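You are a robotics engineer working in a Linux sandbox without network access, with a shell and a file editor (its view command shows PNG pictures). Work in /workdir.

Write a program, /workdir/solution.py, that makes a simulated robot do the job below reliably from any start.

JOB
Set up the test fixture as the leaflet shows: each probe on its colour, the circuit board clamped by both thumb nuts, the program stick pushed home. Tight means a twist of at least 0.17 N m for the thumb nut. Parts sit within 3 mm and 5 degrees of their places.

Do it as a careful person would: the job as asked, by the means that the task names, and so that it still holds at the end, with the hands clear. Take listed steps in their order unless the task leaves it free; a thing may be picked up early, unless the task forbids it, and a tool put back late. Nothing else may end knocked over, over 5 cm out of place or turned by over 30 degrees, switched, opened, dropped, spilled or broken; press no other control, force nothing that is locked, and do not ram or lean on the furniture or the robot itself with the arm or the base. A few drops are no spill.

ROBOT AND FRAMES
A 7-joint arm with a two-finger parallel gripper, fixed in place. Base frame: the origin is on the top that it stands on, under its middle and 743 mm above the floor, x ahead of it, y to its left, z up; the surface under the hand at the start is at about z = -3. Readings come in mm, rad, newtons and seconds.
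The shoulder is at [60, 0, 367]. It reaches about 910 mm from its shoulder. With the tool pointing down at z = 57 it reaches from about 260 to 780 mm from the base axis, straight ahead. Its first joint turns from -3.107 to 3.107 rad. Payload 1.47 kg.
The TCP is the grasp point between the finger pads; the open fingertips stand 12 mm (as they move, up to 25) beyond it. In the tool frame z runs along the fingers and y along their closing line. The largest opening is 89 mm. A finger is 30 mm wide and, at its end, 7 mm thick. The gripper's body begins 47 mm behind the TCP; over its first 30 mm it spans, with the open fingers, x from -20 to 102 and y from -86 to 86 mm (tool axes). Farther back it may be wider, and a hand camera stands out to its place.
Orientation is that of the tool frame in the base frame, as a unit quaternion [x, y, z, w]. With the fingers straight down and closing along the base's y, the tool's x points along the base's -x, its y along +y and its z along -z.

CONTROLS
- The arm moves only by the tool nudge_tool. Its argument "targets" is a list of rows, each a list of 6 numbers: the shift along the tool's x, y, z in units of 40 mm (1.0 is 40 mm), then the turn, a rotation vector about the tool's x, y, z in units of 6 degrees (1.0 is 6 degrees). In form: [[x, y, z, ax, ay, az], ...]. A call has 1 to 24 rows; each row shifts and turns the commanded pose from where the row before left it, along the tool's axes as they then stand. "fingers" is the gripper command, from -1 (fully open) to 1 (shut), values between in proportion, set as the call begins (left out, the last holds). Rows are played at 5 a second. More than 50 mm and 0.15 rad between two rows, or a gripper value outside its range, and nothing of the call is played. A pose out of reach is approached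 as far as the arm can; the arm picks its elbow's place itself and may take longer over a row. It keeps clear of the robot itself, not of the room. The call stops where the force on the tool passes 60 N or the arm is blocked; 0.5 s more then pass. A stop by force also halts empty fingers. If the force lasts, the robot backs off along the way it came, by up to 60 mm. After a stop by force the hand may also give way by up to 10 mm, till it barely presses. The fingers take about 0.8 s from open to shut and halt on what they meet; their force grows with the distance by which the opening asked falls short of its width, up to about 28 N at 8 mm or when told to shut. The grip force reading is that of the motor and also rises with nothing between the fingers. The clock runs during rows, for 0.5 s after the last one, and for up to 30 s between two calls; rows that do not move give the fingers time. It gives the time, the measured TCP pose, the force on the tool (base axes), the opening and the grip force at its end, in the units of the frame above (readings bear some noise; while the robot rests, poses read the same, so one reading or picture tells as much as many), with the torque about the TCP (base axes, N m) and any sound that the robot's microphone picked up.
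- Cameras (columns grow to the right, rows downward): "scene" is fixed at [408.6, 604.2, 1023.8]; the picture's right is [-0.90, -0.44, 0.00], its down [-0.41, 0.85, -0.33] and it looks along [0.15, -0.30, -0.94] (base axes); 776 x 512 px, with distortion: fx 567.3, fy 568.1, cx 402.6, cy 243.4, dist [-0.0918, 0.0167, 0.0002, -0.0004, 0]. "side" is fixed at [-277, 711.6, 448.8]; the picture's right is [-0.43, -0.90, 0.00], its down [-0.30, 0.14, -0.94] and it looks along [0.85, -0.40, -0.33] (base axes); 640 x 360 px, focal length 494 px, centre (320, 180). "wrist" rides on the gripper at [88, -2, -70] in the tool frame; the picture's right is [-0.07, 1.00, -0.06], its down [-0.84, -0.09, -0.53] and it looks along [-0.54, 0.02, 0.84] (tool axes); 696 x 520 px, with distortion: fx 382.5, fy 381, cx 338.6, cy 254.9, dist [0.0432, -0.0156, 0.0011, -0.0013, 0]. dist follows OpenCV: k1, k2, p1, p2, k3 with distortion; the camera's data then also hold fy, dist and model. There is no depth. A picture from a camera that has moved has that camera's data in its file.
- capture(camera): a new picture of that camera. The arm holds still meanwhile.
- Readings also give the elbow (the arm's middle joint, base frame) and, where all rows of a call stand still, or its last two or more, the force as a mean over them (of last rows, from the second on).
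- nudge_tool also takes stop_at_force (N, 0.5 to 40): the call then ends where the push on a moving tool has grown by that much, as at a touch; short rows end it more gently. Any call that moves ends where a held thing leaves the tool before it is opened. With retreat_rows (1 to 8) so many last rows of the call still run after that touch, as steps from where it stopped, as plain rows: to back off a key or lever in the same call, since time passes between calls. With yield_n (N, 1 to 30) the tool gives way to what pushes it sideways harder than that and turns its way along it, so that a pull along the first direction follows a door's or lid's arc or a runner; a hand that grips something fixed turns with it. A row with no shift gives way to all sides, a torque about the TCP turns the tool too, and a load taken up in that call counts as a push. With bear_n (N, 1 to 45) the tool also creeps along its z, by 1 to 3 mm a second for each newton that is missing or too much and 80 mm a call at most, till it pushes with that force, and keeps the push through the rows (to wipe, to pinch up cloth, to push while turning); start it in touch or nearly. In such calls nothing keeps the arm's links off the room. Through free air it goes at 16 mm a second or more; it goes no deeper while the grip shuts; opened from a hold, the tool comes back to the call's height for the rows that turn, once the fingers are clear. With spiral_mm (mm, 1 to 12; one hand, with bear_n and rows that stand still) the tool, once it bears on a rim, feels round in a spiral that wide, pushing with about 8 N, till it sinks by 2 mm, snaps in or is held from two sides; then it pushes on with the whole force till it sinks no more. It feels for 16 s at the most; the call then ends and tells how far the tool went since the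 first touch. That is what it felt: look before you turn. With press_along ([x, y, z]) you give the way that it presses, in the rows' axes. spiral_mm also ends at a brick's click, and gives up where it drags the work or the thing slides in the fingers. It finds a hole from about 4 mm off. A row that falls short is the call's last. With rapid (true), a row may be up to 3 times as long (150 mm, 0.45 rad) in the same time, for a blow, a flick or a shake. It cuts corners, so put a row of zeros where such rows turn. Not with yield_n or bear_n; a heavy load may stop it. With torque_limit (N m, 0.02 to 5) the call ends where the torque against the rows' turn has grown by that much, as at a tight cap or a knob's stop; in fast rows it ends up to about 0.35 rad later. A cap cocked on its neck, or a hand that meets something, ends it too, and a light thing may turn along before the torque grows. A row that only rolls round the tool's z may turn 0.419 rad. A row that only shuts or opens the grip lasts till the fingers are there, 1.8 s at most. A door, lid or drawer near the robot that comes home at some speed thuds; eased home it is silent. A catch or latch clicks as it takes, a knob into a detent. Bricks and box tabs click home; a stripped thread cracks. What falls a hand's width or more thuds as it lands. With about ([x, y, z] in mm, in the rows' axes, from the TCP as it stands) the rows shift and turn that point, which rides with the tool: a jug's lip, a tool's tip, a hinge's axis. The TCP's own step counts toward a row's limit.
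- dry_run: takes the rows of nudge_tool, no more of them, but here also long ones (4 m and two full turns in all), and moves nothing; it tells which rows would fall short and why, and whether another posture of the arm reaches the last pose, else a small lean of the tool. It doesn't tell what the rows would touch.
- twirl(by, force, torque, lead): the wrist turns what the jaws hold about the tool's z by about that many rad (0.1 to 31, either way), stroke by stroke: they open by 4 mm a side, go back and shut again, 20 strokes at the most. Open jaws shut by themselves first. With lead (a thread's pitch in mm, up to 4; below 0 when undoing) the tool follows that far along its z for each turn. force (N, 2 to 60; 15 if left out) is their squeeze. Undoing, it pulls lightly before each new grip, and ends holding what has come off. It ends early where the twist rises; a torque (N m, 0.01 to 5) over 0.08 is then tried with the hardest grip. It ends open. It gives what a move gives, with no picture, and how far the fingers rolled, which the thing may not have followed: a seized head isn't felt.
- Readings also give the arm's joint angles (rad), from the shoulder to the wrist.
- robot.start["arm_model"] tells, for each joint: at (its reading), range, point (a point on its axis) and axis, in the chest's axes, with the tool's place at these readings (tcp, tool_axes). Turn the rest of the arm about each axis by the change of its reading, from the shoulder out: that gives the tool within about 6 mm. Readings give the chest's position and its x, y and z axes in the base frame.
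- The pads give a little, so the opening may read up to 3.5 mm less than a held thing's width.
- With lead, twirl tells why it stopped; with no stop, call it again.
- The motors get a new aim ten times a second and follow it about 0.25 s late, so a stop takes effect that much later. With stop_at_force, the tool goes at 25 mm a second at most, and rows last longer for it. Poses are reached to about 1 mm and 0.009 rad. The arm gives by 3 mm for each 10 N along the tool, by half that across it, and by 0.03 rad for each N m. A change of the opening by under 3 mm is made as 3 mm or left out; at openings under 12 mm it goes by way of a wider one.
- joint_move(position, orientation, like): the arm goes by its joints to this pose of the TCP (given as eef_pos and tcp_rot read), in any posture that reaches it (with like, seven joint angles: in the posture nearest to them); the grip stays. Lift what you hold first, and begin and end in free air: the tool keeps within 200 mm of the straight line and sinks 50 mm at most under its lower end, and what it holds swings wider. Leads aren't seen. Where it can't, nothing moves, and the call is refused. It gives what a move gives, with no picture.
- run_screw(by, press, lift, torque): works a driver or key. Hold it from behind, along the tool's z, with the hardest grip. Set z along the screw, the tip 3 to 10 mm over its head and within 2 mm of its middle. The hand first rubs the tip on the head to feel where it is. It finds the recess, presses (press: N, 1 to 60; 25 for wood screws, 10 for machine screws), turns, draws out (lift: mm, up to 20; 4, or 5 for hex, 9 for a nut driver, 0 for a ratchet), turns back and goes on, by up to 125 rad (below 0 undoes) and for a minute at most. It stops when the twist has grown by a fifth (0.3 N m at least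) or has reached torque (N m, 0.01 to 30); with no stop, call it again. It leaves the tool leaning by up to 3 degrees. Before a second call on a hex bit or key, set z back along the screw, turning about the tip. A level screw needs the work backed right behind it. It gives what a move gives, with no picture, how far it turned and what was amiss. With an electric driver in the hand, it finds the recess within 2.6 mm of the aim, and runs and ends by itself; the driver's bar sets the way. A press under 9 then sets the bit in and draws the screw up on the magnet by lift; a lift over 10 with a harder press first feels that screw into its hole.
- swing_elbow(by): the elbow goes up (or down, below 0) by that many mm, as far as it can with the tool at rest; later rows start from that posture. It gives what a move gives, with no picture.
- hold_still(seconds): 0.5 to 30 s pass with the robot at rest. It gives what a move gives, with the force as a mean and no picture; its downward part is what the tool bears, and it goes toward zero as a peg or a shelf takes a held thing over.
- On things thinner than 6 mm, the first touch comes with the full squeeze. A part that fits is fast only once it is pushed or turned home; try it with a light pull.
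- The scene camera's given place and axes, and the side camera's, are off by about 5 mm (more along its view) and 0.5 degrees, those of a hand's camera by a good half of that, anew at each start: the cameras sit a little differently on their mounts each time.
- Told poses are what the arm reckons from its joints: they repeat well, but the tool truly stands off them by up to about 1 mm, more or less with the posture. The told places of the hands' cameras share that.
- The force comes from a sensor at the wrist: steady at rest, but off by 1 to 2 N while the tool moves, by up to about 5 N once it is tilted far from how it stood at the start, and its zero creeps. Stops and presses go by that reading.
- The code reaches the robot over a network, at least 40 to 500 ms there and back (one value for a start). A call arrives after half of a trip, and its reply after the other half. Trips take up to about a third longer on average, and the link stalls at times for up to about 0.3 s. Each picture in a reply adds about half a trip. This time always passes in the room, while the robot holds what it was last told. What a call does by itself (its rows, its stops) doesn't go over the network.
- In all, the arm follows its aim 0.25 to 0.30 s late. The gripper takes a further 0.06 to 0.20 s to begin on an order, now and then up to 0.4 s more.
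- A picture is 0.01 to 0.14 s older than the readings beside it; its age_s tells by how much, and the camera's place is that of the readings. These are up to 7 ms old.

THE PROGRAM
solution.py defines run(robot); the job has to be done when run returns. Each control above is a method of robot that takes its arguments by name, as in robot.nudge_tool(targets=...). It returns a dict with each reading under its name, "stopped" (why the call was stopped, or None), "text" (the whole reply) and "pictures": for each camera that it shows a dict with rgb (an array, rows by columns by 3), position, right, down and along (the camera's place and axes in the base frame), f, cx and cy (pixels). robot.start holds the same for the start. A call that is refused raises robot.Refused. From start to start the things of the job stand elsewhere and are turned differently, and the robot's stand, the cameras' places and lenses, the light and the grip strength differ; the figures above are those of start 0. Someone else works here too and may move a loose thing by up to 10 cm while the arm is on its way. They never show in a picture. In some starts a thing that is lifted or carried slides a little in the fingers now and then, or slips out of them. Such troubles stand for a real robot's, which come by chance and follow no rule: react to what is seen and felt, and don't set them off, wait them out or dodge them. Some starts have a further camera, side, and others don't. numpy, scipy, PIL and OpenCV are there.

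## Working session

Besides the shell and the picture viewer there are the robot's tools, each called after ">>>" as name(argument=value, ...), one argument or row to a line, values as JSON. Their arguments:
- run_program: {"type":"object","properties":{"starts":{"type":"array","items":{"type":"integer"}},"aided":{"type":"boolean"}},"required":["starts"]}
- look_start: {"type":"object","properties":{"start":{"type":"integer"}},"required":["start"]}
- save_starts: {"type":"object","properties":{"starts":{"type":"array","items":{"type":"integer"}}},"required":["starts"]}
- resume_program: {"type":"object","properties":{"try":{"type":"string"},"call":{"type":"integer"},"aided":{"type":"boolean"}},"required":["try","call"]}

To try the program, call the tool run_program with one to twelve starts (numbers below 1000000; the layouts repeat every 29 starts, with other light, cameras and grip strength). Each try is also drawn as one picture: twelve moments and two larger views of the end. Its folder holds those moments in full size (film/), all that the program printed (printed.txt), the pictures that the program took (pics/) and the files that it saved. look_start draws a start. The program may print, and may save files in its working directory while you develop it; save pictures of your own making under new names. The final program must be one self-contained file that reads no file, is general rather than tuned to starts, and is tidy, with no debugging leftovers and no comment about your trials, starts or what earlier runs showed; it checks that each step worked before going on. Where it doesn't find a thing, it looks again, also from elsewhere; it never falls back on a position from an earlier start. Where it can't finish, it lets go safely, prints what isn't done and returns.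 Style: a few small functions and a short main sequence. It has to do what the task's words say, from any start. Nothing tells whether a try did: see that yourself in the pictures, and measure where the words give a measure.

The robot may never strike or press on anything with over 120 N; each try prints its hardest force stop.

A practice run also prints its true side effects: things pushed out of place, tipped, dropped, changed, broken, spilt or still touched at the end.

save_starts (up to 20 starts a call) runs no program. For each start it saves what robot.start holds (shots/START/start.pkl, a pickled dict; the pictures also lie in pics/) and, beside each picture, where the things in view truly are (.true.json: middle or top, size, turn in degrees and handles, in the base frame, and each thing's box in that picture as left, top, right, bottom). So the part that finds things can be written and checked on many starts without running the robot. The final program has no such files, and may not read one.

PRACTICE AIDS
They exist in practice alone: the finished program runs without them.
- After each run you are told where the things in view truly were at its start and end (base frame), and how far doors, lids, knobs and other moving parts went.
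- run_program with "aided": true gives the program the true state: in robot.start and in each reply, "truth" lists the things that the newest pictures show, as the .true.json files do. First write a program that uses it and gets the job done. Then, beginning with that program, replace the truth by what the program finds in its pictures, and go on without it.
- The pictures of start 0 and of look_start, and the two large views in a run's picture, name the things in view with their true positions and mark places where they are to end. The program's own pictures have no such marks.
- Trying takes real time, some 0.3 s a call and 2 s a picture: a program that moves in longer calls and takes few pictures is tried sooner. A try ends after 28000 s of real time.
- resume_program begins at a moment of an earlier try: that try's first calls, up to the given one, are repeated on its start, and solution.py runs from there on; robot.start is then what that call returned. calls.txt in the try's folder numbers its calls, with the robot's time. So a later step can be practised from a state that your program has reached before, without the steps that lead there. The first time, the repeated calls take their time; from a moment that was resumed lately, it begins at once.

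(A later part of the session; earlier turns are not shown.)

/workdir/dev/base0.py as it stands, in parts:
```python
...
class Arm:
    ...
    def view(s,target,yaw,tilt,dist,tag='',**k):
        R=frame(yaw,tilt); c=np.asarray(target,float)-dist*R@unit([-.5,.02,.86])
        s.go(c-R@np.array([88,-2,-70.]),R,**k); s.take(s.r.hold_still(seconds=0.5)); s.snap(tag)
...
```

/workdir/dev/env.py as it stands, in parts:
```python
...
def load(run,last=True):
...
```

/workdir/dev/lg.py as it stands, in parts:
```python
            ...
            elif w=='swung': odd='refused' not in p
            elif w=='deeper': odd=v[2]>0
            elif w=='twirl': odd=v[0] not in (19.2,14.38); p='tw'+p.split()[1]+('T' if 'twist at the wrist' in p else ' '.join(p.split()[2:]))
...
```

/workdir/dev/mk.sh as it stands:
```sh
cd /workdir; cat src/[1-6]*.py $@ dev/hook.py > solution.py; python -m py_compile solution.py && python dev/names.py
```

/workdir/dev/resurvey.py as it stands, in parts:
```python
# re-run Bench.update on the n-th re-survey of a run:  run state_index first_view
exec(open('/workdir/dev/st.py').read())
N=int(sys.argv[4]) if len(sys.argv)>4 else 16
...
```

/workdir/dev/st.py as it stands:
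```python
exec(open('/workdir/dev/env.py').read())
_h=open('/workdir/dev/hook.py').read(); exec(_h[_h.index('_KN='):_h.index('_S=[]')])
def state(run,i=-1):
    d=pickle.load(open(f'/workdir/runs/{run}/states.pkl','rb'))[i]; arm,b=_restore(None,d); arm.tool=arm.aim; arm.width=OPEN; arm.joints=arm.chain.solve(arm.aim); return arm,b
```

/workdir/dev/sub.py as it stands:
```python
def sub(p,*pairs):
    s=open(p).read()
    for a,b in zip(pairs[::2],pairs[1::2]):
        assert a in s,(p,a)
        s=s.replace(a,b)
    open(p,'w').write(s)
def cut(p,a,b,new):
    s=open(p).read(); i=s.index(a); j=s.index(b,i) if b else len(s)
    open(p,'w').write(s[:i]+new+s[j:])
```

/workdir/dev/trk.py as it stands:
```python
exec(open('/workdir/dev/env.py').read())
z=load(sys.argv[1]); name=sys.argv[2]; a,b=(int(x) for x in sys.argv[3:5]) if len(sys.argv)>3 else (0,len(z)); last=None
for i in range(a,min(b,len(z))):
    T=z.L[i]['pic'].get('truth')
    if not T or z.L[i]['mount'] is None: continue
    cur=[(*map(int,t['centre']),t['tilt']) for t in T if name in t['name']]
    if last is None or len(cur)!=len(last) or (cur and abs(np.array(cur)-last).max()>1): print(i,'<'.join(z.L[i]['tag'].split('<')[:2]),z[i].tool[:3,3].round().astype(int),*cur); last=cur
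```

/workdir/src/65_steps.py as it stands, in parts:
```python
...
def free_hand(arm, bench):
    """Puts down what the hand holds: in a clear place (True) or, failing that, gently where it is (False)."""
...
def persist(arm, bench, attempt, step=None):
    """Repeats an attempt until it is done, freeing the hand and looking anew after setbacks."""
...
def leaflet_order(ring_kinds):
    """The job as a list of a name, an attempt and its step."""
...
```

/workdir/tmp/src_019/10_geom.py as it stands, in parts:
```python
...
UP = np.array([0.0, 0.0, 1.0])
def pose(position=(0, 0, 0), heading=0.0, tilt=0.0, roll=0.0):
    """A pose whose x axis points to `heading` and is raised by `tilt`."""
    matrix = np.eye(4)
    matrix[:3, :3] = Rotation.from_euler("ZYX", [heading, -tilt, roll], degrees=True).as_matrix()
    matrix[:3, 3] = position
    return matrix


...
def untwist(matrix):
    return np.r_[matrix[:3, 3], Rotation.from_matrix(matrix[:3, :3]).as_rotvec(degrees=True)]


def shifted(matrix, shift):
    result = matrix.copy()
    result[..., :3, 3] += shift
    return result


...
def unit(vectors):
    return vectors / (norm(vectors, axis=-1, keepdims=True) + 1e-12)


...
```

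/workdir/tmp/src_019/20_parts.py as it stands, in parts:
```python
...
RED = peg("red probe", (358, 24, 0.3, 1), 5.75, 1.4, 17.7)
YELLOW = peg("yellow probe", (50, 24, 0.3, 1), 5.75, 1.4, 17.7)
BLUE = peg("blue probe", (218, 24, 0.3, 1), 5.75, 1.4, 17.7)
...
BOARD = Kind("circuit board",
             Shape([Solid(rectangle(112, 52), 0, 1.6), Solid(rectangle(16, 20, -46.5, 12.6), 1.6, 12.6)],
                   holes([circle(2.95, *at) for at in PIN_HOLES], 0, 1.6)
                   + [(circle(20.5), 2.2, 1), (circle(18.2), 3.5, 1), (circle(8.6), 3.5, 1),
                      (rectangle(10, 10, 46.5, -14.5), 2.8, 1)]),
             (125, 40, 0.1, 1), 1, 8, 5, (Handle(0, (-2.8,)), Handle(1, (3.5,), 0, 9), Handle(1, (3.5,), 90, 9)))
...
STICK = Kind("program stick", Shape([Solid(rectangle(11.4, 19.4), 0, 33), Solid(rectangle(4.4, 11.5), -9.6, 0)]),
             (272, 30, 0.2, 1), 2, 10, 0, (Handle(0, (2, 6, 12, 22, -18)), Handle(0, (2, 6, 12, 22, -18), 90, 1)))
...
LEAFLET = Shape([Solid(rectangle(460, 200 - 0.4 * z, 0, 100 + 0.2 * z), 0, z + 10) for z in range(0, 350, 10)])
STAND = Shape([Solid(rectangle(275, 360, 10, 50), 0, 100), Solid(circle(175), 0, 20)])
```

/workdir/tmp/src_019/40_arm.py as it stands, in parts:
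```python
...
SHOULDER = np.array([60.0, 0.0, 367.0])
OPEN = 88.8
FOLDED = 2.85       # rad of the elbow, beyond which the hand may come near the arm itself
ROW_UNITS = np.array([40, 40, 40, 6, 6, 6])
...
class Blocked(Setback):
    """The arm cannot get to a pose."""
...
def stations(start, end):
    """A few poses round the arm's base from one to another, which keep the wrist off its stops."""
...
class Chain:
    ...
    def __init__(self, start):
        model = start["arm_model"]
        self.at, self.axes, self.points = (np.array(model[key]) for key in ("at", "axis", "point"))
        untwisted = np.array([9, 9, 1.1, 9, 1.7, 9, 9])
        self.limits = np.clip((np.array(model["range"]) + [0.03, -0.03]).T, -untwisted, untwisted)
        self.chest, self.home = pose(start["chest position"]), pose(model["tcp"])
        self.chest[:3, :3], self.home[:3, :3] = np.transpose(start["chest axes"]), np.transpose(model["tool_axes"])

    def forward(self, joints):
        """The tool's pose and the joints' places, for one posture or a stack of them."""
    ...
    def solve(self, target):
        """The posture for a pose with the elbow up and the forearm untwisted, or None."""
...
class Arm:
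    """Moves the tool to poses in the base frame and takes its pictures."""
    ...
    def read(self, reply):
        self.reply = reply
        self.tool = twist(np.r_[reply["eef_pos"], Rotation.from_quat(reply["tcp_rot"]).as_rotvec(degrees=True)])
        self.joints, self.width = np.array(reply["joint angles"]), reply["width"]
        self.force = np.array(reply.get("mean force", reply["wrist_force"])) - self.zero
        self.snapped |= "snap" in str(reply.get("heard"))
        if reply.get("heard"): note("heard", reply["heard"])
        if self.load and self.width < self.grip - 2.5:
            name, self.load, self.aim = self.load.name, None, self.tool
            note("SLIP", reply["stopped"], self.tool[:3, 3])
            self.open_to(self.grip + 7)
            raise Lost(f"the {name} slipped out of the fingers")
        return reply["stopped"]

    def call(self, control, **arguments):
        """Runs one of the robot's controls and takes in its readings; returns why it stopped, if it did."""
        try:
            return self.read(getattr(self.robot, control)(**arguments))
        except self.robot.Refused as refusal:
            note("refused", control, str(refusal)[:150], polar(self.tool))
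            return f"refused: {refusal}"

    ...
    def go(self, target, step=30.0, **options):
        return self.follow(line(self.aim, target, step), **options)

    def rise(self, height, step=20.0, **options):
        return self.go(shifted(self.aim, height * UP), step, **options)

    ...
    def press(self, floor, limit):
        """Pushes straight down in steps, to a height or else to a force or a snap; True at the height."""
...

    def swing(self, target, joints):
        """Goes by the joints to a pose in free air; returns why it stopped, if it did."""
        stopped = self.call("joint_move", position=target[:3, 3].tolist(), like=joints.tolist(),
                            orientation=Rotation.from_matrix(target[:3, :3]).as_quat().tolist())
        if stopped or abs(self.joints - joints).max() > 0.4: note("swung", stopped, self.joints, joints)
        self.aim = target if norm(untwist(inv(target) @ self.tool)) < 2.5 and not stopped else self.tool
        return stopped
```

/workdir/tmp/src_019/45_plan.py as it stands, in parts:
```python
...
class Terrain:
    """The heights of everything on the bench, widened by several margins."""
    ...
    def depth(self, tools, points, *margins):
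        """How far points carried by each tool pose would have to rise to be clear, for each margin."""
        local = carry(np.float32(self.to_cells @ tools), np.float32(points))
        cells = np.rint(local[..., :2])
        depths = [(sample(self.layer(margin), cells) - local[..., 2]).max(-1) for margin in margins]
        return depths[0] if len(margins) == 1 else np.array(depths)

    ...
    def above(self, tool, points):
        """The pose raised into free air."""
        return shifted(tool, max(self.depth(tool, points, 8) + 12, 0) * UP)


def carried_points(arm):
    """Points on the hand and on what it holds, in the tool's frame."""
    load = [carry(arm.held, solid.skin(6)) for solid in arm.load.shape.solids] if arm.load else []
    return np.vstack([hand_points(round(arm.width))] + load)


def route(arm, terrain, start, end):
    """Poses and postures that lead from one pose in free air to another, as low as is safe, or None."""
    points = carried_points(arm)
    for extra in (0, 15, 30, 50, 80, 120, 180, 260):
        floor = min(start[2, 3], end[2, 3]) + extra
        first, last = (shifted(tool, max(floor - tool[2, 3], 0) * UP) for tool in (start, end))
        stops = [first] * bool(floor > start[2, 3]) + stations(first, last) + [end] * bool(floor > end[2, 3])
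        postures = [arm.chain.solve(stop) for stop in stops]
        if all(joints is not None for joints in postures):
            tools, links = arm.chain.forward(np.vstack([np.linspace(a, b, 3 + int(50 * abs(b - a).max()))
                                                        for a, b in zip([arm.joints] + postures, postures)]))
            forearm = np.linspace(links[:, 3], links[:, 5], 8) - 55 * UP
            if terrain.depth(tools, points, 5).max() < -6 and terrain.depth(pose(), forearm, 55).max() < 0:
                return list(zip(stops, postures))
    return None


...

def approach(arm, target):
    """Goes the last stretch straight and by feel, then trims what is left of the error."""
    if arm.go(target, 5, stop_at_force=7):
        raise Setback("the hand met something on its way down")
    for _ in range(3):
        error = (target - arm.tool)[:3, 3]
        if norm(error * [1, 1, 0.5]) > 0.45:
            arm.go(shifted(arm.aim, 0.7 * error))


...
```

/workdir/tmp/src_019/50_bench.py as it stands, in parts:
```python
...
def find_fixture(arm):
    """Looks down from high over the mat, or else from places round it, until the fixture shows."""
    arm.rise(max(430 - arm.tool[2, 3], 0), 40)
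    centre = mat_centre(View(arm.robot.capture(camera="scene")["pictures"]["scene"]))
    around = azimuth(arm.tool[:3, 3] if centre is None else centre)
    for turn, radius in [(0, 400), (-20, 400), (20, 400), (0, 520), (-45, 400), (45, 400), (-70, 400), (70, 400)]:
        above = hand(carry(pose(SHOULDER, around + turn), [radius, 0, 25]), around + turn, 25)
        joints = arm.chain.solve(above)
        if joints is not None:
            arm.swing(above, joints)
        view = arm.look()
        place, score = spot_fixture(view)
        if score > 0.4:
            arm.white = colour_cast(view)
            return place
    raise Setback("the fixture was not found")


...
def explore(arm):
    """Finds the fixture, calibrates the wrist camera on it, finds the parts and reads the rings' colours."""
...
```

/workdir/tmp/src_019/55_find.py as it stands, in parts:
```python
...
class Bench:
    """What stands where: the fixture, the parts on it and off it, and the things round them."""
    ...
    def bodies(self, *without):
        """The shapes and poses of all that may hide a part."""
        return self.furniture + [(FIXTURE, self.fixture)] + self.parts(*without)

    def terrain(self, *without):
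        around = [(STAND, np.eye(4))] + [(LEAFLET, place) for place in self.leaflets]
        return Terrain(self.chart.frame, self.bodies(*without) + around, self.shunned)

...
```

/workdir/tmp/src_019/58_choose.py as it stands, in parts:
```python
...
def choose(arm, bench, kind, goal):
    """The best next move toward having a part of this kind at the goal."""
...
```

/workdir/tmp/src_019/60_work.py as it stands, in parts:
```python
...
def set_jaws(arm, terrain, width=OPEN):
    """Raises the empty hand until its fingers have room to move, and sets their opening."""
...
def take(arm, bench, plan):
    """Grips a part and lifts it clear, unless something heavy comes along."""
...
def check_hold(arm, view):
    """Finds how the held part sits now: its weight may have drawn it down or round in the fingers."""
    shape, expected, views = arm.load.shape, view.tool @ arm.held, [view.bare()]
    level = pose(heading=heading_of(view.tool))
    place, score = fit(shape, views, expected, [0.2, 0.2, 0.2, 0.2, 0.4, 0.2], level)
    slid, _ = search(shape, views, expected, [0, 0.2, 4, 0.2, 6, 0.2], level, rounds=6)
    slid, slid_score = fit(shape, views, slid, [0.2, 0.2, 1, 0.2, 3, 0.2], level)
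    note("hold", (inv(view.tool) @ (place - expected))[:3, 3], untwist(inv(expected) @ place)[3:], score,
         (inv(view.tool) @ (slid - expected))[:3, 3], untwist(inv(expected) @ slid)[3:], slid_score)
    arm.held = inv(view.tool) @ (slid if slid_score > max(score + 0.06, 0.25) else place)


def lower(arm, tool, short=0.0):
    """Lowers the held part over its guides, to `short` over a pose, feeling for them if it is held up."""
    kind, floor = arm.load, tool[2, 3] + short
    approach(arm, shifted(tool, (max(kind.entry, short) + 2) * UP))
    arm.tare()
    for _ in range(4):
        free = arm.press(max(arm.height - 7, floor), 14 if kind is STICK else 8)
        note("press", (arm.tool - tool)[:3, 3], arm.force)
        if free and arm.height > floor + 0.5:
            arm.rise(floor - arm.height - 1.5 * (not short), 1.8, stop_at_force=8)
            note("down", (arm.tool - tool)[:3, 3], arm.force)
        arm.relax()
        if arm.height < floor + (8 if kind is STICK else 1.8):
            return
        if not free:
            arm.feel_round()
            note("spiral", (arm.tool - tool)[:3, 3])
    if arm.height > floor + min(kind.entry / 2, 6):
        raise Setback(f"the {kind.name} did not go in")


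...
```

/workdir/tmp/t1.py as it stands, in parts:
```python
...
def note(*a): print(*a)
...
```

```bash
cd /workdir && sed -i "s/elif w=='deeper': odd=v\[2\]>0/elif w=='deeper': odd=False/" dev/lg.py; grep -a -A7 "^\[84\]" runs/019_start2/log.txt | cut -c1-700 | head -5; grep -a -A7 "^\[119\]" runs/019_start2/log.txt | cut -c1-900; echo; grep -a -A7 "^\[140\]" runs/019_start10/log.txt | cut -c1-700;  grep -a -A4 "^\[105\]" runs/019_start10/log.txt | cut -c1-600; grep -n -i "force" runs/019_start6/calls.txt | grep -v stop_at_force | head
```

```text
[84] == circuit board 6.62 True 625.80 | refused joint_move it found no way there; nothing moved (320.4 4.2 120.5 53 -0.1 -0.1) | swung refused: it found no way there; nothing moved (0 0 0.1 2.8 0 0.4 -0.9) (-0.5 -0.5 0.7 3.1 0.7 0.5 -2.5) | refused joint_move it found no way there; nothing moved (320.4 4.2 120.5 53 -0.1 -0.1) | swung refused: it found no way there; nothing moved (0 0 0.1 2.8 0 0.4 -0.9) (-0.4 -0.7 0.7 3.1 0.7 0.7 -2.5) | seen (-0.6 0.4 0.5 0 0 0.3) 0.63 0.57 | deeper (0.6 0.1 0.2) | grip 51.50 (0 0 0.2) | weight -0.69 | refused joint_move it found no way there; nothing moved (207.4 1.2 55.4 116.9 -0.2 0.1) | swung refused: it found no way there; nothing moved (0 0.1 0 3.1 0
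[86] !! there is no clear way for the arm | hold (-0.9 -0.2 0.5) (0.2 0.2 0) 0.65 (-0.7 -0.4 0) (0.4 0.6 0.3) 0.64
[87] == circuit board 9.96 True 656.80 | refused joint_move it found no way there; nothing moved (207 1.2 55.7 117 -0.1 0.4) | swung refused: it found no way there; nothing moved (-0.4 0.2 0 3 -1.4 0 -1) (-0.4 -0.5 0.7 3.1 0.7 0.5 -2.5) | refused joint_move it found no way there; nothing moved (207 1.2 55.7 117 -0.1 0.4) | swung refused: it found no way there; nothing moved (-0.4 0.2 0 3 -1.4 0 -1) (-0.4 -0.7 0.7 3.1 0.7 0.7 -2.5)
[88] !! there is no clear way for the arm
[88] == circuit board 10.48 True 663.80 | refused joint_move it found no way there; nothing moved (201 4 180.4 114 -0.2 0.1) | swung refused: it found no way there; nothing moved (-0.2 -0.9 0.5 3.1 0.5 0.9 -2.3) (-0.4 -1.2 1 3.1 1 1.2 -0.9) | refused joint_move it found no way there; nothing moved (201 4 180.4 114 -0.2 0.1) | swung refused: it found no way there; nothing moved (-0.2 -0.9 0.5 3.1 0.5 0.9 -2.3) (-0.2 -1.1 0.6 3.1 0.7 1.1 -0.7) | seen (-0.8 0.1 -1.5 0 0 0.3) 0.59 0.60 | deeper (0.2 0.4 0) | grip 51.50 (-0.1 -0.2 0.2) | weight -0.36 | hold (0.1 -0.1 0) (0.1 -0.2 -0.3) 0.61 (0.2 -0.2 0) (-0.1 -0.6 -0.5) 0.62 | fixture (-0.4 -0.1 0.1 0) 0.61 | place 6.22 3.93 | press (-0.8 0 3.3) 
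[119] == program stick 13.82 True 1240.10 | seen (1.8 0.4 1.3 0.2 0 0) 0.57 0.53 | deeper (-0.4 -0.6 -3.7) | grip 20.10 (0 0 0.2) | weight -0.07 | refused joint_move it found no way there; nothing moved (381.6 27.5 100.7 -33 30.3 -0.4) | swung refused: it found no way there; nothing moved (1 0.4 -0.1 2.7 1 -0.5 0) (1.1 0.4 -0.3 2.4 -1.3 0.7 2.6) | refused joint_move it found no way there; nothing moved (419.6 27.6 100.3 -62.5 44.7 -0.5) | swung refused: it found no way there; nothing moved (1.1 0.8 -0.1 2.1 1.9 -0.8 -0.4) (1 0.7 -0.1 1.9 -0.9 1.3 2.6) | refused joint_move it found no way there; nothing moved (457.6 28.1 101.6 -92.4 60 0) | swung refused: it found no way there; nothing moved (0.9 1.3 0 1.2 2.3 -1.4 -0.6) (0.9 1.4 -0.1 0.9 -0.6 2 2.5) | refused joint_move it found no way there; nothing moved (468.2 28.3 101.5 -98.8 63.9 -1.4) | swung refused: it found no way there; nothing
[121] !! there is no clear way for the arm | refused joint_move it found no way there; nothing moved (393.1 21 156.2 -113.3 74.9 -0.5) | swung refused: it found no way there; nothing moved (1.1 1.5 -0.8 1 3 -1.7 -0.9) (0.9 0.3 0 2.4 -1 1.1 2.7) | refused joint_move it found no way there; nothing moved (342.6 23 144.6 -45.7 39 -0.5) | swung refused: it found no way there; nothing moved (1 0.4 0.1 2.7 1.6 -0.7 -0.2) (0.8 0 0 2.9 1.4 -0.2 -0.8) | refused joint_move it found no way there; nothing moved (373 43.6 188.7 0.2 24.8 0) | swung refused: it found no way there; nothing moved (0.8 -0.2 0 2.9 0 0 0) (0.8 -0.7 0.6 3.1 0.9 0.4 -0.5) | refused joint_move it found no way there; nothing moved (296.3 64 226.4 0 15.2 -0.2) | swung refused: it found no way there; nothing moved (1.1 -0.7 0 3 0 0.5 0) (-0.4 -1.4 0.7 3.1 1.1 1.5 -1.9) | fixture (0.5 0.3 0.5 -0.2) 0.65
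[137] == program stick 12.92 True 1381.50 | seen (-3.3 0.4 32.7 171.6 3.1 32.6) 0.59 0.64
[139] !! the program stick lies otherwise than planned for
[139] == program stick 13.08 False 1403.60 | seen (1.2 0.2 1.3 -0.1 0 0) 0.55 0.48 | deeper (0.2 -0.5 -2.1) | grip 20.50 (-0.3 0 1) | weight 0.11 | hold (0 -0.1 0.1) (0.1 -0.3 0) 0.39 (-5 0.1 1.3) (0.4 -5.5 0) 0.49 | press (0.1 -0.1 3.6) (0 0.1 -0.5) | down (-0.4 0.6 -1) (0 0.7 0.2)
[142] == program stick 0.33 True 1461.10 | seen (-0.7 -0.3 -0.8 0 0 -0.4) 0.66 0.62 | deeper (0 0 -0.6) | grip 20.10 (0 0 0.2) | weight -0.17 | hold (-0.2 -0.2 -0.1) (-0.2 0.3 0) 0.48 (0 0 -0.5) (0.4 -0.1 -0.2) 0.52 | fixture (-0.4 0.6 0.1 0.5) 0.60 | place 0.17 0.00 | press (0.2 -0.6 5.1) (-3.5 -1.8 10.5) | down (0.1 -0.9 2.6) (0.9 -0.7 -3.1) | inspect (0.7 0.1 1 0 0 -0.7) 0.59 | heard snap | home (0.4 0.9 -0.5) (-3.1 -0.8 12.2) | inspect (0.4 -0.3 -0.4 0 0 0.5) 0.61

[140] == program stick 17.71 True 1356.00 | seen (0.5 0.1 -0.3 -0.2 0 0) 0.58 0.54 | deeper (0.1 0.4 -0.9) | grip 20.50 (-0.2 0.1 0.1) | weight -0.25 | hold (-0.1 0.1 -0.1) (-0.1 0.2 0) 0.60 (-14.7 0 10.2) (-0.1 -6.9 0) 0.69 | fixture (0 0 0.8 -0.1) 0.61 | place 2.32 0.00 | press (0.5 -0.7 4.7) (0.2 -0.2 0.2) | down (0.6 -0.4 -0.4) (0.2 -0.4 0.1) | inspect (3.6 1.7 -3.3 0 0 0.5) 0.00
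[146] !! the program stick is not in its place | fixture (0.1 0 -0.2 0.2) 0.64
[162] == program stick 14.16 True 1498.70 | seen (1.5 -0.1 0.7 0 0 0) 0.56 0.48 | deeper (-0.8 0.5 -2.8) | grip 20.10 (-0.3 -0.2 0.5) | weight 0.07 | refused joint_move it found no way there; nothing moved (426.8 23.4 172.2 -20.9 29.4 0.3) | swung refused: it found no way there; nothing moved (1.8 0.3 -1.1 2.7 0.9 -0.1 -0.2) (0.6 0.6 0.3 2.2 1.7 -1 -0.5) | heard thud | SLIP stopped in row 5: the held thing left the tool; the commanded pose is now the measured one (471.7 180.8 172.6)
[164] !! the program stick slipped out of the fingers | fixture (0.2 -0.2 0.1 -0.2) 0.64
[180] == program stick 12.97 True 1613.20 | seen (0.3 0.3 0 -0.3 0 0) 0.55 0.51 | deeper (-0.2 -0.6 -1.5) | grip 20.10 (-0.4 0.7 0.7) | weight -0.44 | refused joint_move it found no way there; nothing moved (496.6 21.8 171.1 -48.3 47.6 -0.1) | swung refused: it found no way there; nothing moved (0.7 0.6 0.1 2.1 1.7 -0.9 -0.6) (0.9 0.6 -0.1 2 -1 1.2 2.5) | refused joint_move it found no way there; nothing moved (493.6 22.8 170.9 -82.6 58.6 0.2) | swung refused: it found no way there; nothing moved (0.8 1.1 0.1 1.4 2 -1.4 -0.6) (0.8 1 -0.1 1.3 -0.7 1.8 2.5) | refused joint_move it found no way there; nothing moved (493 23.2 170.8 -96.5 63.5 -1.1) | swung refused: it found no way there; nothing
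[105] == circuit board 3.49 True 781.40 | refused joint_move it found no way there; nothing moved (296 9.3 150.6 -12.3 0 -0.1) | swung refused: it found no way there; nothing moved (0.2 -0.2 0 2.9 0 0.5 0.2) (-0.2 -1.4 0.6 3.1 0.6 1.4 -0.2) | seen (0.4 0.4 -0.9 0 0 0.1) 0.63 0.61 | deeper (0 -0.3 -0.2) | grip 51.50 (0 -0.1 0) | weight -0.41 | refused joint_move it found no way there; nothing moved (196 5.7 53.7 -8.7 0 0) | swung refused: it found no way there; nothing moved (0.1 0.2 -0.3 2.9 -1.8 -0.1 1.6) (-0.5 -0.8 1.1 3.1 1 0.8 -0.5) | refused joint_move it found no way there; nothing moved
[107] !! there is no clear way for the arm | hold (-0.3 0 -0.2) (0.2 -0.4 0.1) 0.57 (-0.3 0 -0.4) (0.3 -0.4 0.1) 0.57
[108] == circuit board 4.66 True 807.80 | refused joint_move it found no way there; nothing moved (196.4 5.6 52.7 -8.6 0.3 0.4) | swung refused: it found no way there; nothing moved (0.3 0.2 -0.4 3.1 -0.4 -0.2 0.4) (-0.3 -1.4 0.7 3.1 0.7 1.4 -0.2) | seen (-0.4 0.3 0.4 0 0 0.1) 0.63 0.60 | deeper (-0.4 0 -0.1) | grip 52.10 (0.1 -0.1 0.1) | weight -0.40 | hold (-0.2 -0.1 -0.2) (0.2 -0.3 -0.2) 0.57 (-0.4 -0.2 -0.5) (0.1 -0.2 -0.2) 0.59 | fixture (0.2 0 -0.2 0) 0.58 | place 3.14 3.90 | press (0.5 0.3 4) (0.2 0.1 -0.3) | inspect (-0.4 0 -0.3 0 0 0) 0.67
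[114] == clamp bridge 0.65 True 845.80 | refused joint_move it found no way there; nothing moved (307.9 23 138.5 -16.4 -2 0.3) | swung refused: it found no way there; nothing moved (0.3 -0.1 0.1 2.8 0.1 0.5 0.2) (0.2 -1.1 0.8 3.1 0.8 1.2 -0.1)
[115] !! there is no clear way for the arm
```

```bash
cd /workdir && head -c 600 runs/019_start6/calls.txt; echo; awk '{print $NF}' runs/019_start6/calls.txt | sort | uniq -c | sort -rn | head -5; python dev/trk.py 019_start10 "program stick" 138 190; python dev/trk.py 019_start2 "program stick" 118 150
```

```text
1 1.5 s nudge_tool
2 1.9 s capture
3 6.1 s joint_move
4 7.4 s hold_still
5 7.7 s capture
6 11.0 s joint_move
7 12.6 s joint_move
8 13.8 s hold_still
9 14.1 s capture
10 16.2 s joint_move
11 17.5 s hold_still
12 17.8 s capture
13 19.5 s joint_move
14 20.8 s hold_still
15 21.1 s capture
16 24.5 s joint_move
17 25.8 s hold_still
18 26.1 s capture
19 28.4 s joint_move
20 30.0 s joint_move
21 31.2 s hold_still
22 31.5 s capture
23 33.4 s joint_move
24 34.7 s hold_still
25 35.0 s capture
26 37.6 s joint_move
27 38.9 s hold_still
28 39.2 s capture
29 41.4 s joint_move
30 44.1 s joint_move
31 45.4 s h
    382 nudge_tool
    203 joint_move
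    138 capture
    137 hold_still
      7 twirl
138 turn_nut<tighten [555  24 130] (298, 184, 13, 90)
142 sights<bring [505 152  61] (503, 128, 40, 1)
143 sights<bring [428 107  88] (426, 82, 67, 1)
144 sights<inspect [449 216  48] (394, 128, 13, 90)
164 overlook<survey [545 -31 182] (562, 134, 13, 90)
182 sights<bring [415 148  61] (414, 125, 48, 1)
183 sights<bring [428 107  81] (426, 84, 68, 1)
184 sights<inspect [452 250  54] (426, 82, 44, 1)
118 turn_nut<tighten [418  67 130] (299, 106, 12, 90)
121 overlook<survey [480  58 189] (376, 130, 16, 68)
141 put_aside<fetch [264 257  64] (263, 236, 52, 1)
142 sights<look_closer [258 186 114] (263, 237, 30, 0)
144 sights<bring [484  51 142] (484, 51, 126, 0)
145 sights<bring [426 120  83] (426, 119, 67, 0)
146 sights<inspect [424  66 110] (426, 117, 45, 0)
148 sights<inspect [383 108 132] (426, 118, 42, 0)
```

```bash
cd /workdir && python - <<'E'
import re,glob
for r,i in(('019_start2','[84]'),('019_start2','[87]'),('019_start10','[105]'),('019_start10','[114]'),('019_start2','[119]')):
    for l in open(f'runs/{r}/log.txt'):
        if l.startswith(i):
            print(r,i)
            for p in l.split(' | '): print('    ',p.replace('it found no way there; nothing moved','').replace('refused joint_move','at').strip())
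exec(open('dev/st.py').read())
arm,b=state('019_start2',3); print(arm.chain.limits, arm.chain.points)
s=pickle.load(open('shots/2/start.pkl','rb')); print(s['arm_model']['range'])
E
grep -a "force" runs/019_start6/log.txt | cut -c1-300; cat runs/019_start6/printed.txt
```

```text
019_start2 [84]
     [84] == circuit board 6.62 True 625.80
     at  (320.4 4.2 120.5 53 -0.1 -0.1)
     swung refused:  (0 0 0.1 2.8 0 0.4 -0.9) (-0.5 -0.5 0.7 3.1 0.7 0.5 -2.5)
     at  (320.4 4.2 120.5 53 -0.1 -0.1)
     swung refused:  (0 0 0.1 2.8 0 0.4 -0.9) (-0.4 -0.7 0.7 3.1 0.7 0.7 -2.5)
     seen (-0.6 0.4 0.5 0 0 0.3) 0.63 0.57
     deeper (0.6 0.1 0.2)
     grip 51.50 (0 0 0.2)
     weight -0.69
     at  (207.4 1.2 55.4 116.9 -0.2 0.1)
     swung refused:  (0 0.1 0 3.1 0 -0.1 -2.1) (-0.4 -0.6 0.7 3.1 0.7 0.6 -2.5)
     at  (207.4 1.2 55.4 116.9 -0.2 0.1)
     swung refused:  (0 0.1 0 3.1 0 -0.1 -2.1) (-0.4 -0.3 0.7 3.1 0.7 0.3 -2.5)
     at  (207.4 1.2 55.4 116.9 -0.2 0.1)
     swung refused:  (0 0.1 0 3.1 0 -0.1 -2.1) (-0.4 -0.3 0.7 3.1 0.7 0.3 -2.5)
     at  (207.4 1.2 55.4 116.9 -0.2 0.1)
     swung refused:  (0 0.1 0 3.1 0 -0.1 -2.1) (-0.4 -0.1 0.6 3.1 0.6 0.1 -2.4)
     at  (207.4 1.2 55.4 116.9 -0.2 0.1)
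     swung refused:  (0 0.1 0 3.1 0 -0.1 -2.1) (-0.4 -0.6 0.7 3.1 0.7 0.6 -2.5)
     at  (207.4 1.2 55.4 116.9 -0.2 0.1)
     swung refused:  (0 0.1 0 3.1 0 -0.1 -2.1) (-0.4 -0.3 0.7 3.1 0.7 0.3 -2.5)
     at  (207.4 1.2 55.4 116.9 -0.2 0.1)
     swung refused:  (0 0.1 0 3.1 0 -0.1 -2.1) (-0.4 -0.6 0.7 3.1 0.7 0.6 -2.5)
019_start2 [87]
     [87] == circuit board 9.96 True 656.80
     at  (207 1.2 55.7 117 -0.1 0.4)
     swung refused:  (-0.4 0.2 0 3 -1.4 0 -1) (-0.4 -0.5 0.7 3.1 0.7 0.5 -2.5)
     at  (207 1.2 55.7 117 -0.1 0.4)
     swung refused:  (-0.4 0.2 0 3 -1.4 0 -1) (-0.4 -0.7 0.7 3.1 0.7 0.7 -2.5)
019_start10 [105]
     [105] == circuit board 3.49 True 781.40
     at  (296 9.3 150.6 -12.3 0 -0.1)
     swung refused:  (0.2 -0.2 0 2.9 0 0.5 0.2) (-0.2 -1.4 0.6 3.1 0.6 1.4 -0.2)
     seen (0.4 0.4 -0.9 0 0 0.1) 0.63 0.61
     deeper (0 -0.3 -0.2)
     grip 51.50 (0 -0.1 0)
     weight -0.41
     at  (196 5.7 53.7 -8.7 0 0)
     swung refused:  (0.1 0.2 -0.3 2.9 -1.8 -0.1 1.6) (-0.5 -0.8 1.1 3.1 1 0.8 -0.5)
     at  (196 5.7 53.7 -8.7 0 0)
     swung refused:  (0.1 0.2 -0.3 2.9 -1.8 -0.1 1.6) (-0.5 -0.2 1 3.1 0.9 0.2 -0.4)
     at  (196 5.7 53.7 -8.7 0 0)
     swung refused:  (0.1 0.2 -0.3 2.9 -1.8 -0.1 1.6) (-0.5 -0.2 1 3.1 0.9 0.2 -0.4)
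     at  (196 5.7 53.7 -8.7 0 0)
     swung refused:  (0.1 0.2 -0.3 2.9 -1.8 -0.1 1.6) (-0.5 -0.2 1 3.1 0.9 0.2 -0.4)
     at  (196 5.7 53.7 -8.7 0 0)
     swung refused:  (0.1 0.2 -0.3 2.9 -1.8 -0.1 1.6) (-0.5 -0.8 1.1 3.1 1 0.8 -0.5)
     at  (196 5.7 53.7 -8.7 0 0)
     swung refused:  (0.1 0.2 -0.3 2.9 -1.8 -0.1 1.6) (-0.5 -0.8 1.1 3.1 1 0.8 -0.5)
     at  (196 5.7 53.7 -8.7 0 0)
     swung refused:  (0.1 0.2 -0.3 2.9 -1.8 -0.1 1.6) (-0.5 -0.8 1.1 3.1 1 0.8 -0.5)
019_start10 [114]
     [114] == clamp bridge 0.65 True 845.80
     at  (307.9 23 138.5 -16.4 -2 0.3)
     swung refused:  (0.3 -0.1 0.1 2.8 0.1 0.5 0.2) (0.2 -1.1 0.8 3.1 0.8 1.2 -0.1)
019_start2 [119]
     [119] == program stick 13.82 True 1240.10
     seen (1.8 0.4 1.3 0.2 0 0) 0.57 0.53
     deeper (-0.4 -0.6 -3.7)
     grip 20.10 (0 0 0.2)
     weight -0.07
     at  (381.6 27.5 100.7 -33 30.3 -0.4)
     swung refused:  (1 0.4 -0.1 2.7 1 -0.5 0) (1.1 0.4 -0.3 2.4 -1.3 0.7 2.6)
     at  (419.6 27.6 100.3 -62.5 44.7 -0.5)
     swung refused:  (1.1 0.8 -0.1 2.1 1.9 -0.8 -0.4) (1 0.7 -0.1 1.9 -0.9 1.3 2.6)
     at  (457.6 28.1 101.6 -92.4 60 0)
     swung refused:  (0.9 1.3 0 1.2 2.3 -1.4 -0.6) (0.9 1.4 -0.1 0.9 -0.6 2 2.5)
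     at  (468.2 28.3 101.5 -98.8 63.9 -1.4)
     swung refused:  (0.9 1.6 -0.2 0.6 2.4 -1.7 -0.8) (1 0.7 -0.1 1.8 -0.8 1.5 2.5)
     at  (468 28.3 187.4 -98.8 63.9 -1.4)
     swung refused:  (1 1.3 -0.2 1 2.4 -1.6 -0.8) (0.7 1.2 -0.1 1 -0.8 1.9 2.4)
     at  (476.6 26.7 187.7 -100 65.4 -1.6)
     swung refused:  (1 1.4 -0.5 0.7 2.7 -1.7 -1) (0.9 0.8 -0.1 1.7 -0.6 1.8 2.7)
     at  (438.7 26.7 186 -107 69.2 -1.7)
     swung refused:  (1.2 1.5 -0.9 0.9 3 -1.6 -1) (0.9 0.7 -0.1 1.7 -0.7 1.7 2.6)
     at  (439.3 26.8 201.7 -106.8 69.2 -1.8)
     swung refused:  (1.2 1.4 -0.9 0.9 3 -1.6 -1) (1 0.8 -0.1 1.7 -0.6 1.9 2.7)
     at  (427.8 27.1 202.5 -108.8 69.9 -1.6)
     swung refused:  (1.2 1.4 -0.9 1 3.1 -1.6 -1.1) (0.9 0.6 -0.1 1.7 -0.7 1.8 2.6)
     at  (428.1 27.2 227.4 -108.9 69.9 -1.6)
     swung refused:  (1.2 1.4 -0.9 1 3 -1.7 -1.1) (1 0.8 0 1.6 -0.6 2 2.7)
     at  (424.9 27.5 227.2 -108.9 69.9 -1.9)
     swung refused:  (1.2 1.4 -0.9 1 3 -1.6 -1.1) (0.9 0.6 -0.1 1.7 -0.7 1.8 2.6)
     at  (424.6 27.4 243.1 -110.6 70.3 -0.5)
     swung refused:  (1.2 1.4 -1 1 3.1 -1.7 -1.1) (0.9 0.9 -0.1 1.4 -0.7 2 2.5)
     at  (425.2 27.3 242.8 -110.4 70.2 -0.7)
     swung refused:  (1.2 1.4 -1 1 3.1 -1.7 -1.1) (0.9 0.7 -0.1 1.8 -0.7 1.8 2.7)
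     at  (393.9 21 198.6 -113.2 74.9 -0.5)
     swung refused:  (1.1 1.4 -0.8 1.1 3 -1.7 -0.9) (0.9 1 -0.1 1.6 -0.6 1.6 2.8)
[[-3.02 -1.99 -1.1  -0.02 -1.7  -1.63 -3.02]
 [ 3.02  2.03  1.1   3.13  1.7   3.08  3.02]] [[  60.     0.     0. ]
 [  60.     0.     0. ]
 [  91.   -18.6  290.8]
 [ 136.1  -44.7  284.3]
 [ 410.7 -203.2  133.3]
 [ 410.7 -203.2  133.3]
 [ 476.5 -241.1   36.3]]
[[-3.05433, 3.05433], [-2.02458, 2.05949], [-3.05433, 3.05433], [-0.05236, 3.15905], [-3.05433, 3.05433], [-1.65806, 3.10669], [-3.05433, 3.05433]]
Setback: the yellow probe slipped out of the fingers
The fixture is set up.
real 2173 cpu 109
```

```bash
cd /workdir && sed -n 5,9p runs/019_start6/log.txt | cut -c1-520; tail -3 runs/019_start6/log.txt | cut -c1-1200; python dev/trk.py 019_start6 "yellow probe" 36 62
```

```text
[36] == yellow probe 2.09 True 269.70 | seen (-0.3 -0.2 0.2 0 0 0) 0.65 0.54 | deeper (0.2 0.3 0.4) | grip 12.10 (0.1 -0.6 0.3) | weight 0.24 | SLIP the held thing left the tool; the commanded pose is now the measured one (554.5 131.6 131.1)
[38] !! the yellow probe slipped out of the fingers | fixture (0.1 -0.2 0.3 0) 0.68
[54] == yellow probe 1.96 True 367.00 | seen (-0.2 0.4 0.2 0 0 0) 0.61 0.52 | deeper (0.2 -0.4 -0.3) | grip 11.70 (0.1 -0.4 -0.1) | weight -0.12 | hold (-0.1 0.1 -0.1) (-0.1 -0.1 0) 0.49 (0 0.2 -0.2) (-0.1 -1.6 0.6) 0.48 | fixture (0 0.1 -0.1 0) 0.62 | place 0.65 0.00 | press (-0.4 -0.3 5.7) (-0.1 0.2 0.2) | down (0.1 0.2 0.2) (-1.4 -0.7 3.6) | inspect (-0.9 0.2 0.1 0.6 3.4 0) 0.49
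[60] == blue probe 1.22 True 430.20 | seen (-0.2 -0.1 0.1 0 0 0) 0.59 0.53 | deeper (0.3 0.3 -0.1) | grip 12.10 (-0.1 -0.3 0) | weight -0.10 | hold (0.1 0.2 0.1) (0 -0.2 0) 0.39 (0 0.2 0.2) (0.6 -0.9 0.1) 0.42 | fixture (-0.3 0.3 -0.2 0) 0.70 | place 0.70 0.00 | press (0.5 0.2 6.9) (0.4 0.1 0.1) | down (0.7 0.4 0.4) (-1 -0.5 4.6) | inspect (0.4 0.4 -0.3 0 0 0) 0.57
[66] == blue probe 2.86 True 485.80 | seen (-0.3 -0.1 -0.3 0 0 0) 0.66 0.56 | deeper (0.1 0.4 -0.2) | grip 12.10 (0.3 -0.1 0) | weight -0.11 | hold (0 0.1 0) (0 -0.2 0) 0.39 (0.2 0.3 -0.3) (-0.1 -0.8 -0.2) 0.42 | fixture (0 -0.2 0.1 0) 0.71 | place 0.70 0.00 | press (-0.1 -0.2 7.7) (0 0.1 0.3) | down (0.5 0.1 -0.1) (0.2 0 2) | inspect (0.2 0.1 -0.5 0 0 0) 0.58
[114] == thumb nut 0.21 True 939.10 | seen (0 -0.1 -0.5 0 0 0) 0.55 0.48 | deeper (0 0 0.8) | grip 26.00 (0.3 0.1 0.3) | weight 0.14 | hold (-0.3 0 -0.4) (0.2 -0.2 0) 0.46 (-0.1 0.1 -0.9) (-0.8 1 0.3) 0.65 | fixture (0.2 0 -0.3 0) 0.63 | place 0.19 0.00 | press (0 0.2 0.4) (0.3 0.3 -1.1) | pull 0.10 (3.7 -2.1 -6) | nut (-0.2 1 0) 0.52 | twirl 19.20  | nut (0.2 0.4 0) 0.47 | twirl 14.38  | inspect (0.4 -0.2 -0.1 0 0 0) 0.52
[122] == thumb nut 0.21 True 1148.90 | seen (0 0.5 -0.3 0 0 0) 0.56 0.48 | deeper (-0.3 -0.6 -0.2) | grip 26.00 (-0.1 0 0) | weight -0.41 | hold (-0.1 0.1 0) (-0.3 0.2 0) 0.62 (0 0.2 0) (-0.3 0.6 -0.3) 0.63 | fixture (-0.1 -0.9 -0.1 -0.2) 0.64 | place 0.19 0.00 | press (-0.2 -0.3 0) (-0.3 -0.3 -1.1) | pull 0.00 (4.2 2.1 -8.3) | nut (0 -0.1 0) 0.52 | twirl 19.20  | nut (0 -0.8 0) 0.49 | twirl 14.38  | inspect (-0.2 0.8 0.8 0 0 0) 0.56 | nut (-0.3 -1.1 0) 0.48 | twirl 1.87 the twist at the wrist rose to the torqu | nut (-0.2 0.4 0) 0.48 | twirl 1.08 the twist at the wrist rose to the torqu | nut (-0.5 -0.3 0) 0.47 | twirl 0.02 the twist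 at the wrist rose to the torqu
[133] == program stick 12.17 True 1445.00 | seen (0.1 0 0.5 -0.3 -1.4 -0.7) 0.54 0.56 | deeper (0 0.9 0) | grip 20.00 (-0.2 -0.3 0) | weight -0.44 | refused joint_move it found no way there; nothing moved (393.6 32 102.5 -32.6 28.8 -0.1) | swung refused: it found no way there; nothing moved (1.1 0.4 -0.1 2.7 1.1 -0.4 -0.1) (1.4 0.4 -0.6 2.4 -1.2 0.6 2.6) | refused joint_move it found no way there; nothing moved (423.6 31.5 102.4 -64.4 44.3 0.5) | swung refused: it found no way there; nothing moved (1.2 0.8 -0.1 2.1 2 -0.8 -0.4) (1 0.8 -0.1 1.9 -0.8 1.3 2.6) | refused joint_move it found no way there; nothing moved (456.6 31.2 103.1 -95.2 59.8 -0.4) | swung refused: it found no way there; nothing moved (1 1.3 0 1.1 2.3 -1.5 -0.6) (0.9 1.4 -0.1 0.8 -0.6 2.1 2.6) | refused joint_move it found no way there; nothing moved (462.6 31.2 102.8 -101 63.1 -1.7) | swung refused: it found no way there; nothing moved (1 1.6 -0.3 0.6 2.6 -1.7 -0.8) (1 0.7 -0.1 1.8 -0.8 1.5 2.6) | refused joint_move it found no way there; nothing moved (463.1 31.2 158.3 -101.1 63.1 -1.5) | swung refused: it found no way there; nothing moved (1 1.4 -0.3 0.9 2.6 -1.6 -0.8) (1 0.9 -0.1 1.5 -0.5 1.9 2.8) | refused joi
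36 sights<look_closer [698 218  94] (744, 245, 26, 0) (467, 88, 36, 0)
38 overlook<survey [464  82 194] (573, 136, 24, 0) (467, 88, 36, 0)
56 sights<bring [483 119 147] (487, 118, 123, 0) (467, 88, 36, 0)
57 sights<bring [439 121  86] (443, 120, 61, 0) (467, 88, 36, 0)
58 sights<inspect [483 114 106] (443, 120, 36, 0) (467, 88, 36, 0)
```

```bash
cd /workdir && python - <<'E'
exec(open('dev/sub.py').read())
sub('src/60_work.py','''    arm.held = inv(view.tool) @ (slid if slid_score > max(score + 0.06, 0.25) else place)
''','''    unlikely = 0.06 + 0.002 * (slid - expected)[2, 3] ** 2
    arm.held = inv(view.tool) @ (slid if slid_score > max(score + unlikely, 0.25) else place)
''','''        free = arm.press(max(arm.height - 7, floor), 14 if kind is STICK else 8)
''','''        free = arm.press(floor - 6, 16) if kind is STICK else arm.press(max(arm.height - 7, floor), 8)
''')
sub('src/40_arm.py','FOLDED = 2.85       # rad of the elbow, beyond which the hand may come near the arm itself','FOLDED = 3.1        # rad of the elbow, just short of its stop',
'''        if reply.get("heard"): note("heard", reply["heard"])
''','''        if reply.get("heard"): note("heard", reply["heard"])
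        if reply.get("stopped") and norm(reply["wrist_force"]) > 30 or "60 N" in str(reply.get("stopped")) or "blocked" in str(reply.get("stopped")): note("FORCE", reply["stopped"], self.joints)
''')
cut('src/40_arm.py','    def swing(self',None,'''    def joint_move(self, target, joints):
        stopped = self.call("joint_move", position=target[:3, 3].tolist(), like=joints.tolist(),
                            orientation=Rotation.from_matrix(target[:3, :3]).as_quat().tolist())
        if stopped or abs(self.joints - joints).max() > 0.4: note("swung", stopped, self.joints, joints)
        self.aim = target if norm(untwist(inv(target) @ self.tool)) < 2.5 and not stopped else self.tool
        return stopped

    def swing(self, target, joints):
        """Goes by the joints to a pose in free air, in legs where the wrist bends far; True if it was stopped."""
        legs = np.linspace(self.joints, joints, 2 + int(abs(joints - self.joints)[4:6].max() / 0.7))[1:-1]
        return any(self.joint_move(*leg) for leg in [(self.chain.forward(at)[0], at) for at in legs] + [(target, joints)])


''')
cut('src/45_plan.py','def route(arm','def approach','''def eased(arm, tool):
    """A pose and its posture (or None), moved away from the base if the elbow cannot fold so far."""
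    outward = (tool[:3, 3] - SHOULDER) * [1, 1, 0]
    for shift in range(0, 130, 12):
        at = shifted(tool, shift * unit(outward))
        joints = arm.chain.solve(at)
        if joints[3] < FOLDED if joints is not None else norm(outward) + shift > 400:
            break
    return at, joints


def route(arm, terrain, start, end):
    """Poses and postures that lead from one pose in free air to another, as low as is safe, or None."""
    points, goal = carried_points(arm), (end, arm.chain.solve(end))
    short = norm(eased(arm, end)[0] - end)
    for extra in (0, 15, 30, 50, 80, 120, 180, 260) if short < 40 and goal[1] is not None else ():
        floor = min(start[2, 3], end[2, 3]) + extra
        first, last = (shifted(tool, max(floor - tool[2, 3], 0) * UP) for tool in (start, end))
        stops = [first] * bool(floor > start[2, 3]) + stations(first, last) + [end] * bool(floor > end[2, 3])
        way = [eased(arm, stop) for stop in stops] + [goal] * bool(short)
        postures = [arm.joints] + [joints for _, joints in way]
        if all(joints is not None for joints in postures):
            tools, links = arm.chain.forward(np.vstack([np.linspace(a, b, 3 + int(50 * abs(b - a).max()))
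                                                        for a, b in zip(postures, postures[1:])]))
            forearm = np.linspace(links[:, 3], links[:, 5], 8) - 55 * UP
            if terrain.depth(tools, points, 5).max() < -6 and terrain.depth(pose(), forearm, 55).max() < 0:
                return way
    return None


def travel(arm, terrain, target):
    """Rises into free air and goes to a pose, or to free air over it: by the joints or else straight."""
    points = carried_points(arm)
    start = terrain.above(arm.aim, points)
    if start[2, 3] > arm.aim[2, 3] + 3:
        arm.go(start, 12)
    way = route(arm, terrain, arm.tool, terrain.above(target, points))
    if not way or any(arm.swing(stop, joints) and arm.go(stop, 20, stop_at_force=15) for stop, joints in way):
        terrain.shunned.append(target)
        raise Blocked("there is no clear way for the arm")


''')
E
sh dev/mk.sh; cat dev/callno.py; for r in 019_start2 019_start6 019_start10; do python dev/callno.py $r; done
```

```text
unused []
unused methods []
import pickle,sys
r=sys.argv[1]; S=pickle.load(open(f'/workdir/runs/{r}/states.pkl','rb')); C=[l.split() for l in open(f'/workdir/runs/{r}/calls.txt') if l[0].isdigit()]
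print([(i,len(s['mounted']),next((c[0] for c in C if abs(float(c[1])-s['clock'])<.06),None)) for i,s in enumerate(S)])
[(0, 0, '58'), (1, 0, '58'), (2, 1, '98'), (3, 2, '139'), (4, 3, '176'), (5, 4, '218'), (6, 5, '255'), (7, 6, '303'), (8, 7, '342'), (9, 8, '382'), (10, 9, '419'), (11, 10, '459'), (12, 11, '500'), (13, 12, '566'), (14, 13, '604'), (15, 14, '672'), (16, 15, '737'), (17, 15, '767')]
[(0, 0, '58'), (1, 0, '58'), (2, 1, '96'), (3, 2, '138'), (4, 3, '179'), (5, 4, '295'), (6, 5, '338'), (7, 6, '375'), (8, 7, '417'), (9, 8, '456'), (10, 9, '497'), (11, 10, '533'), (12, 11, '577'), (13, 12, '611'), (14, 13, '646'), (15, 14, '712'), (16, 15, '778'), (17, 15, '812')]
[(0, 0, '56'), (1, 0, '56'), (2, 1, '94'), (3, 2, '133'), (4, 3, '171'), (5, 4, '210'), (6, 5, '330'), (7, 6, '399'), (8, 7, '436'), (9, 8, '478'), (10, 9, '517'), (11, 10, '565'), (12, 11, '613'), (13, 12, '663'), (14, 13, '704'), (15, 14, '770'), (16, 15, '832'), (17, 15, '863')]
```

```bash
cd /workdir && python - <<'E'
exec(open('dev/sub.py').read())
sub('src/50_bench.py','arm.swing(above, joints)','arm.joint_move(above, joints)')
E
cat > dev/only.py <<'E'


def _terrain(self,*without):
    around = [(STAND, np.eye(4))] + [(LEAFLET, place) for place in self.leaflets]
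    fake=[(s.kind.shape,self.fixture@s.seat) for _,_,s in leaflet_order([RED,YELLOW,BLUE]*2)[:-2]]
    return Terrain(self.chart.frame, self.bodies(*without) + around+fake, self.shunned)
def run(robot):
    arm=Arm(robot); bench,rk=explore(arm)
    try:
        plan=choose(arm,bench,BOARD,bench.fixture@pose(19*UP)); note("==","board",plan.cost,plan.final)
        take(arm,bench,plan); travel(arm,bench.terrain(),shifted(plan.goal@plan.grip,60*UP)); free_hand(arm,bench)
    except Setback as e: note("!!",e); print(e); free_hand(arm,bench)
    Bench.terrain=_terrain
    print(persist(arm,bench,*leaflet_order(rk)[-1][1:]))
    set_jaws(arm, bench.terrain()); arm.rise(100)
E
sh dev/mk.sh dev/only.py
```

```text
unused []
unused methods []
```

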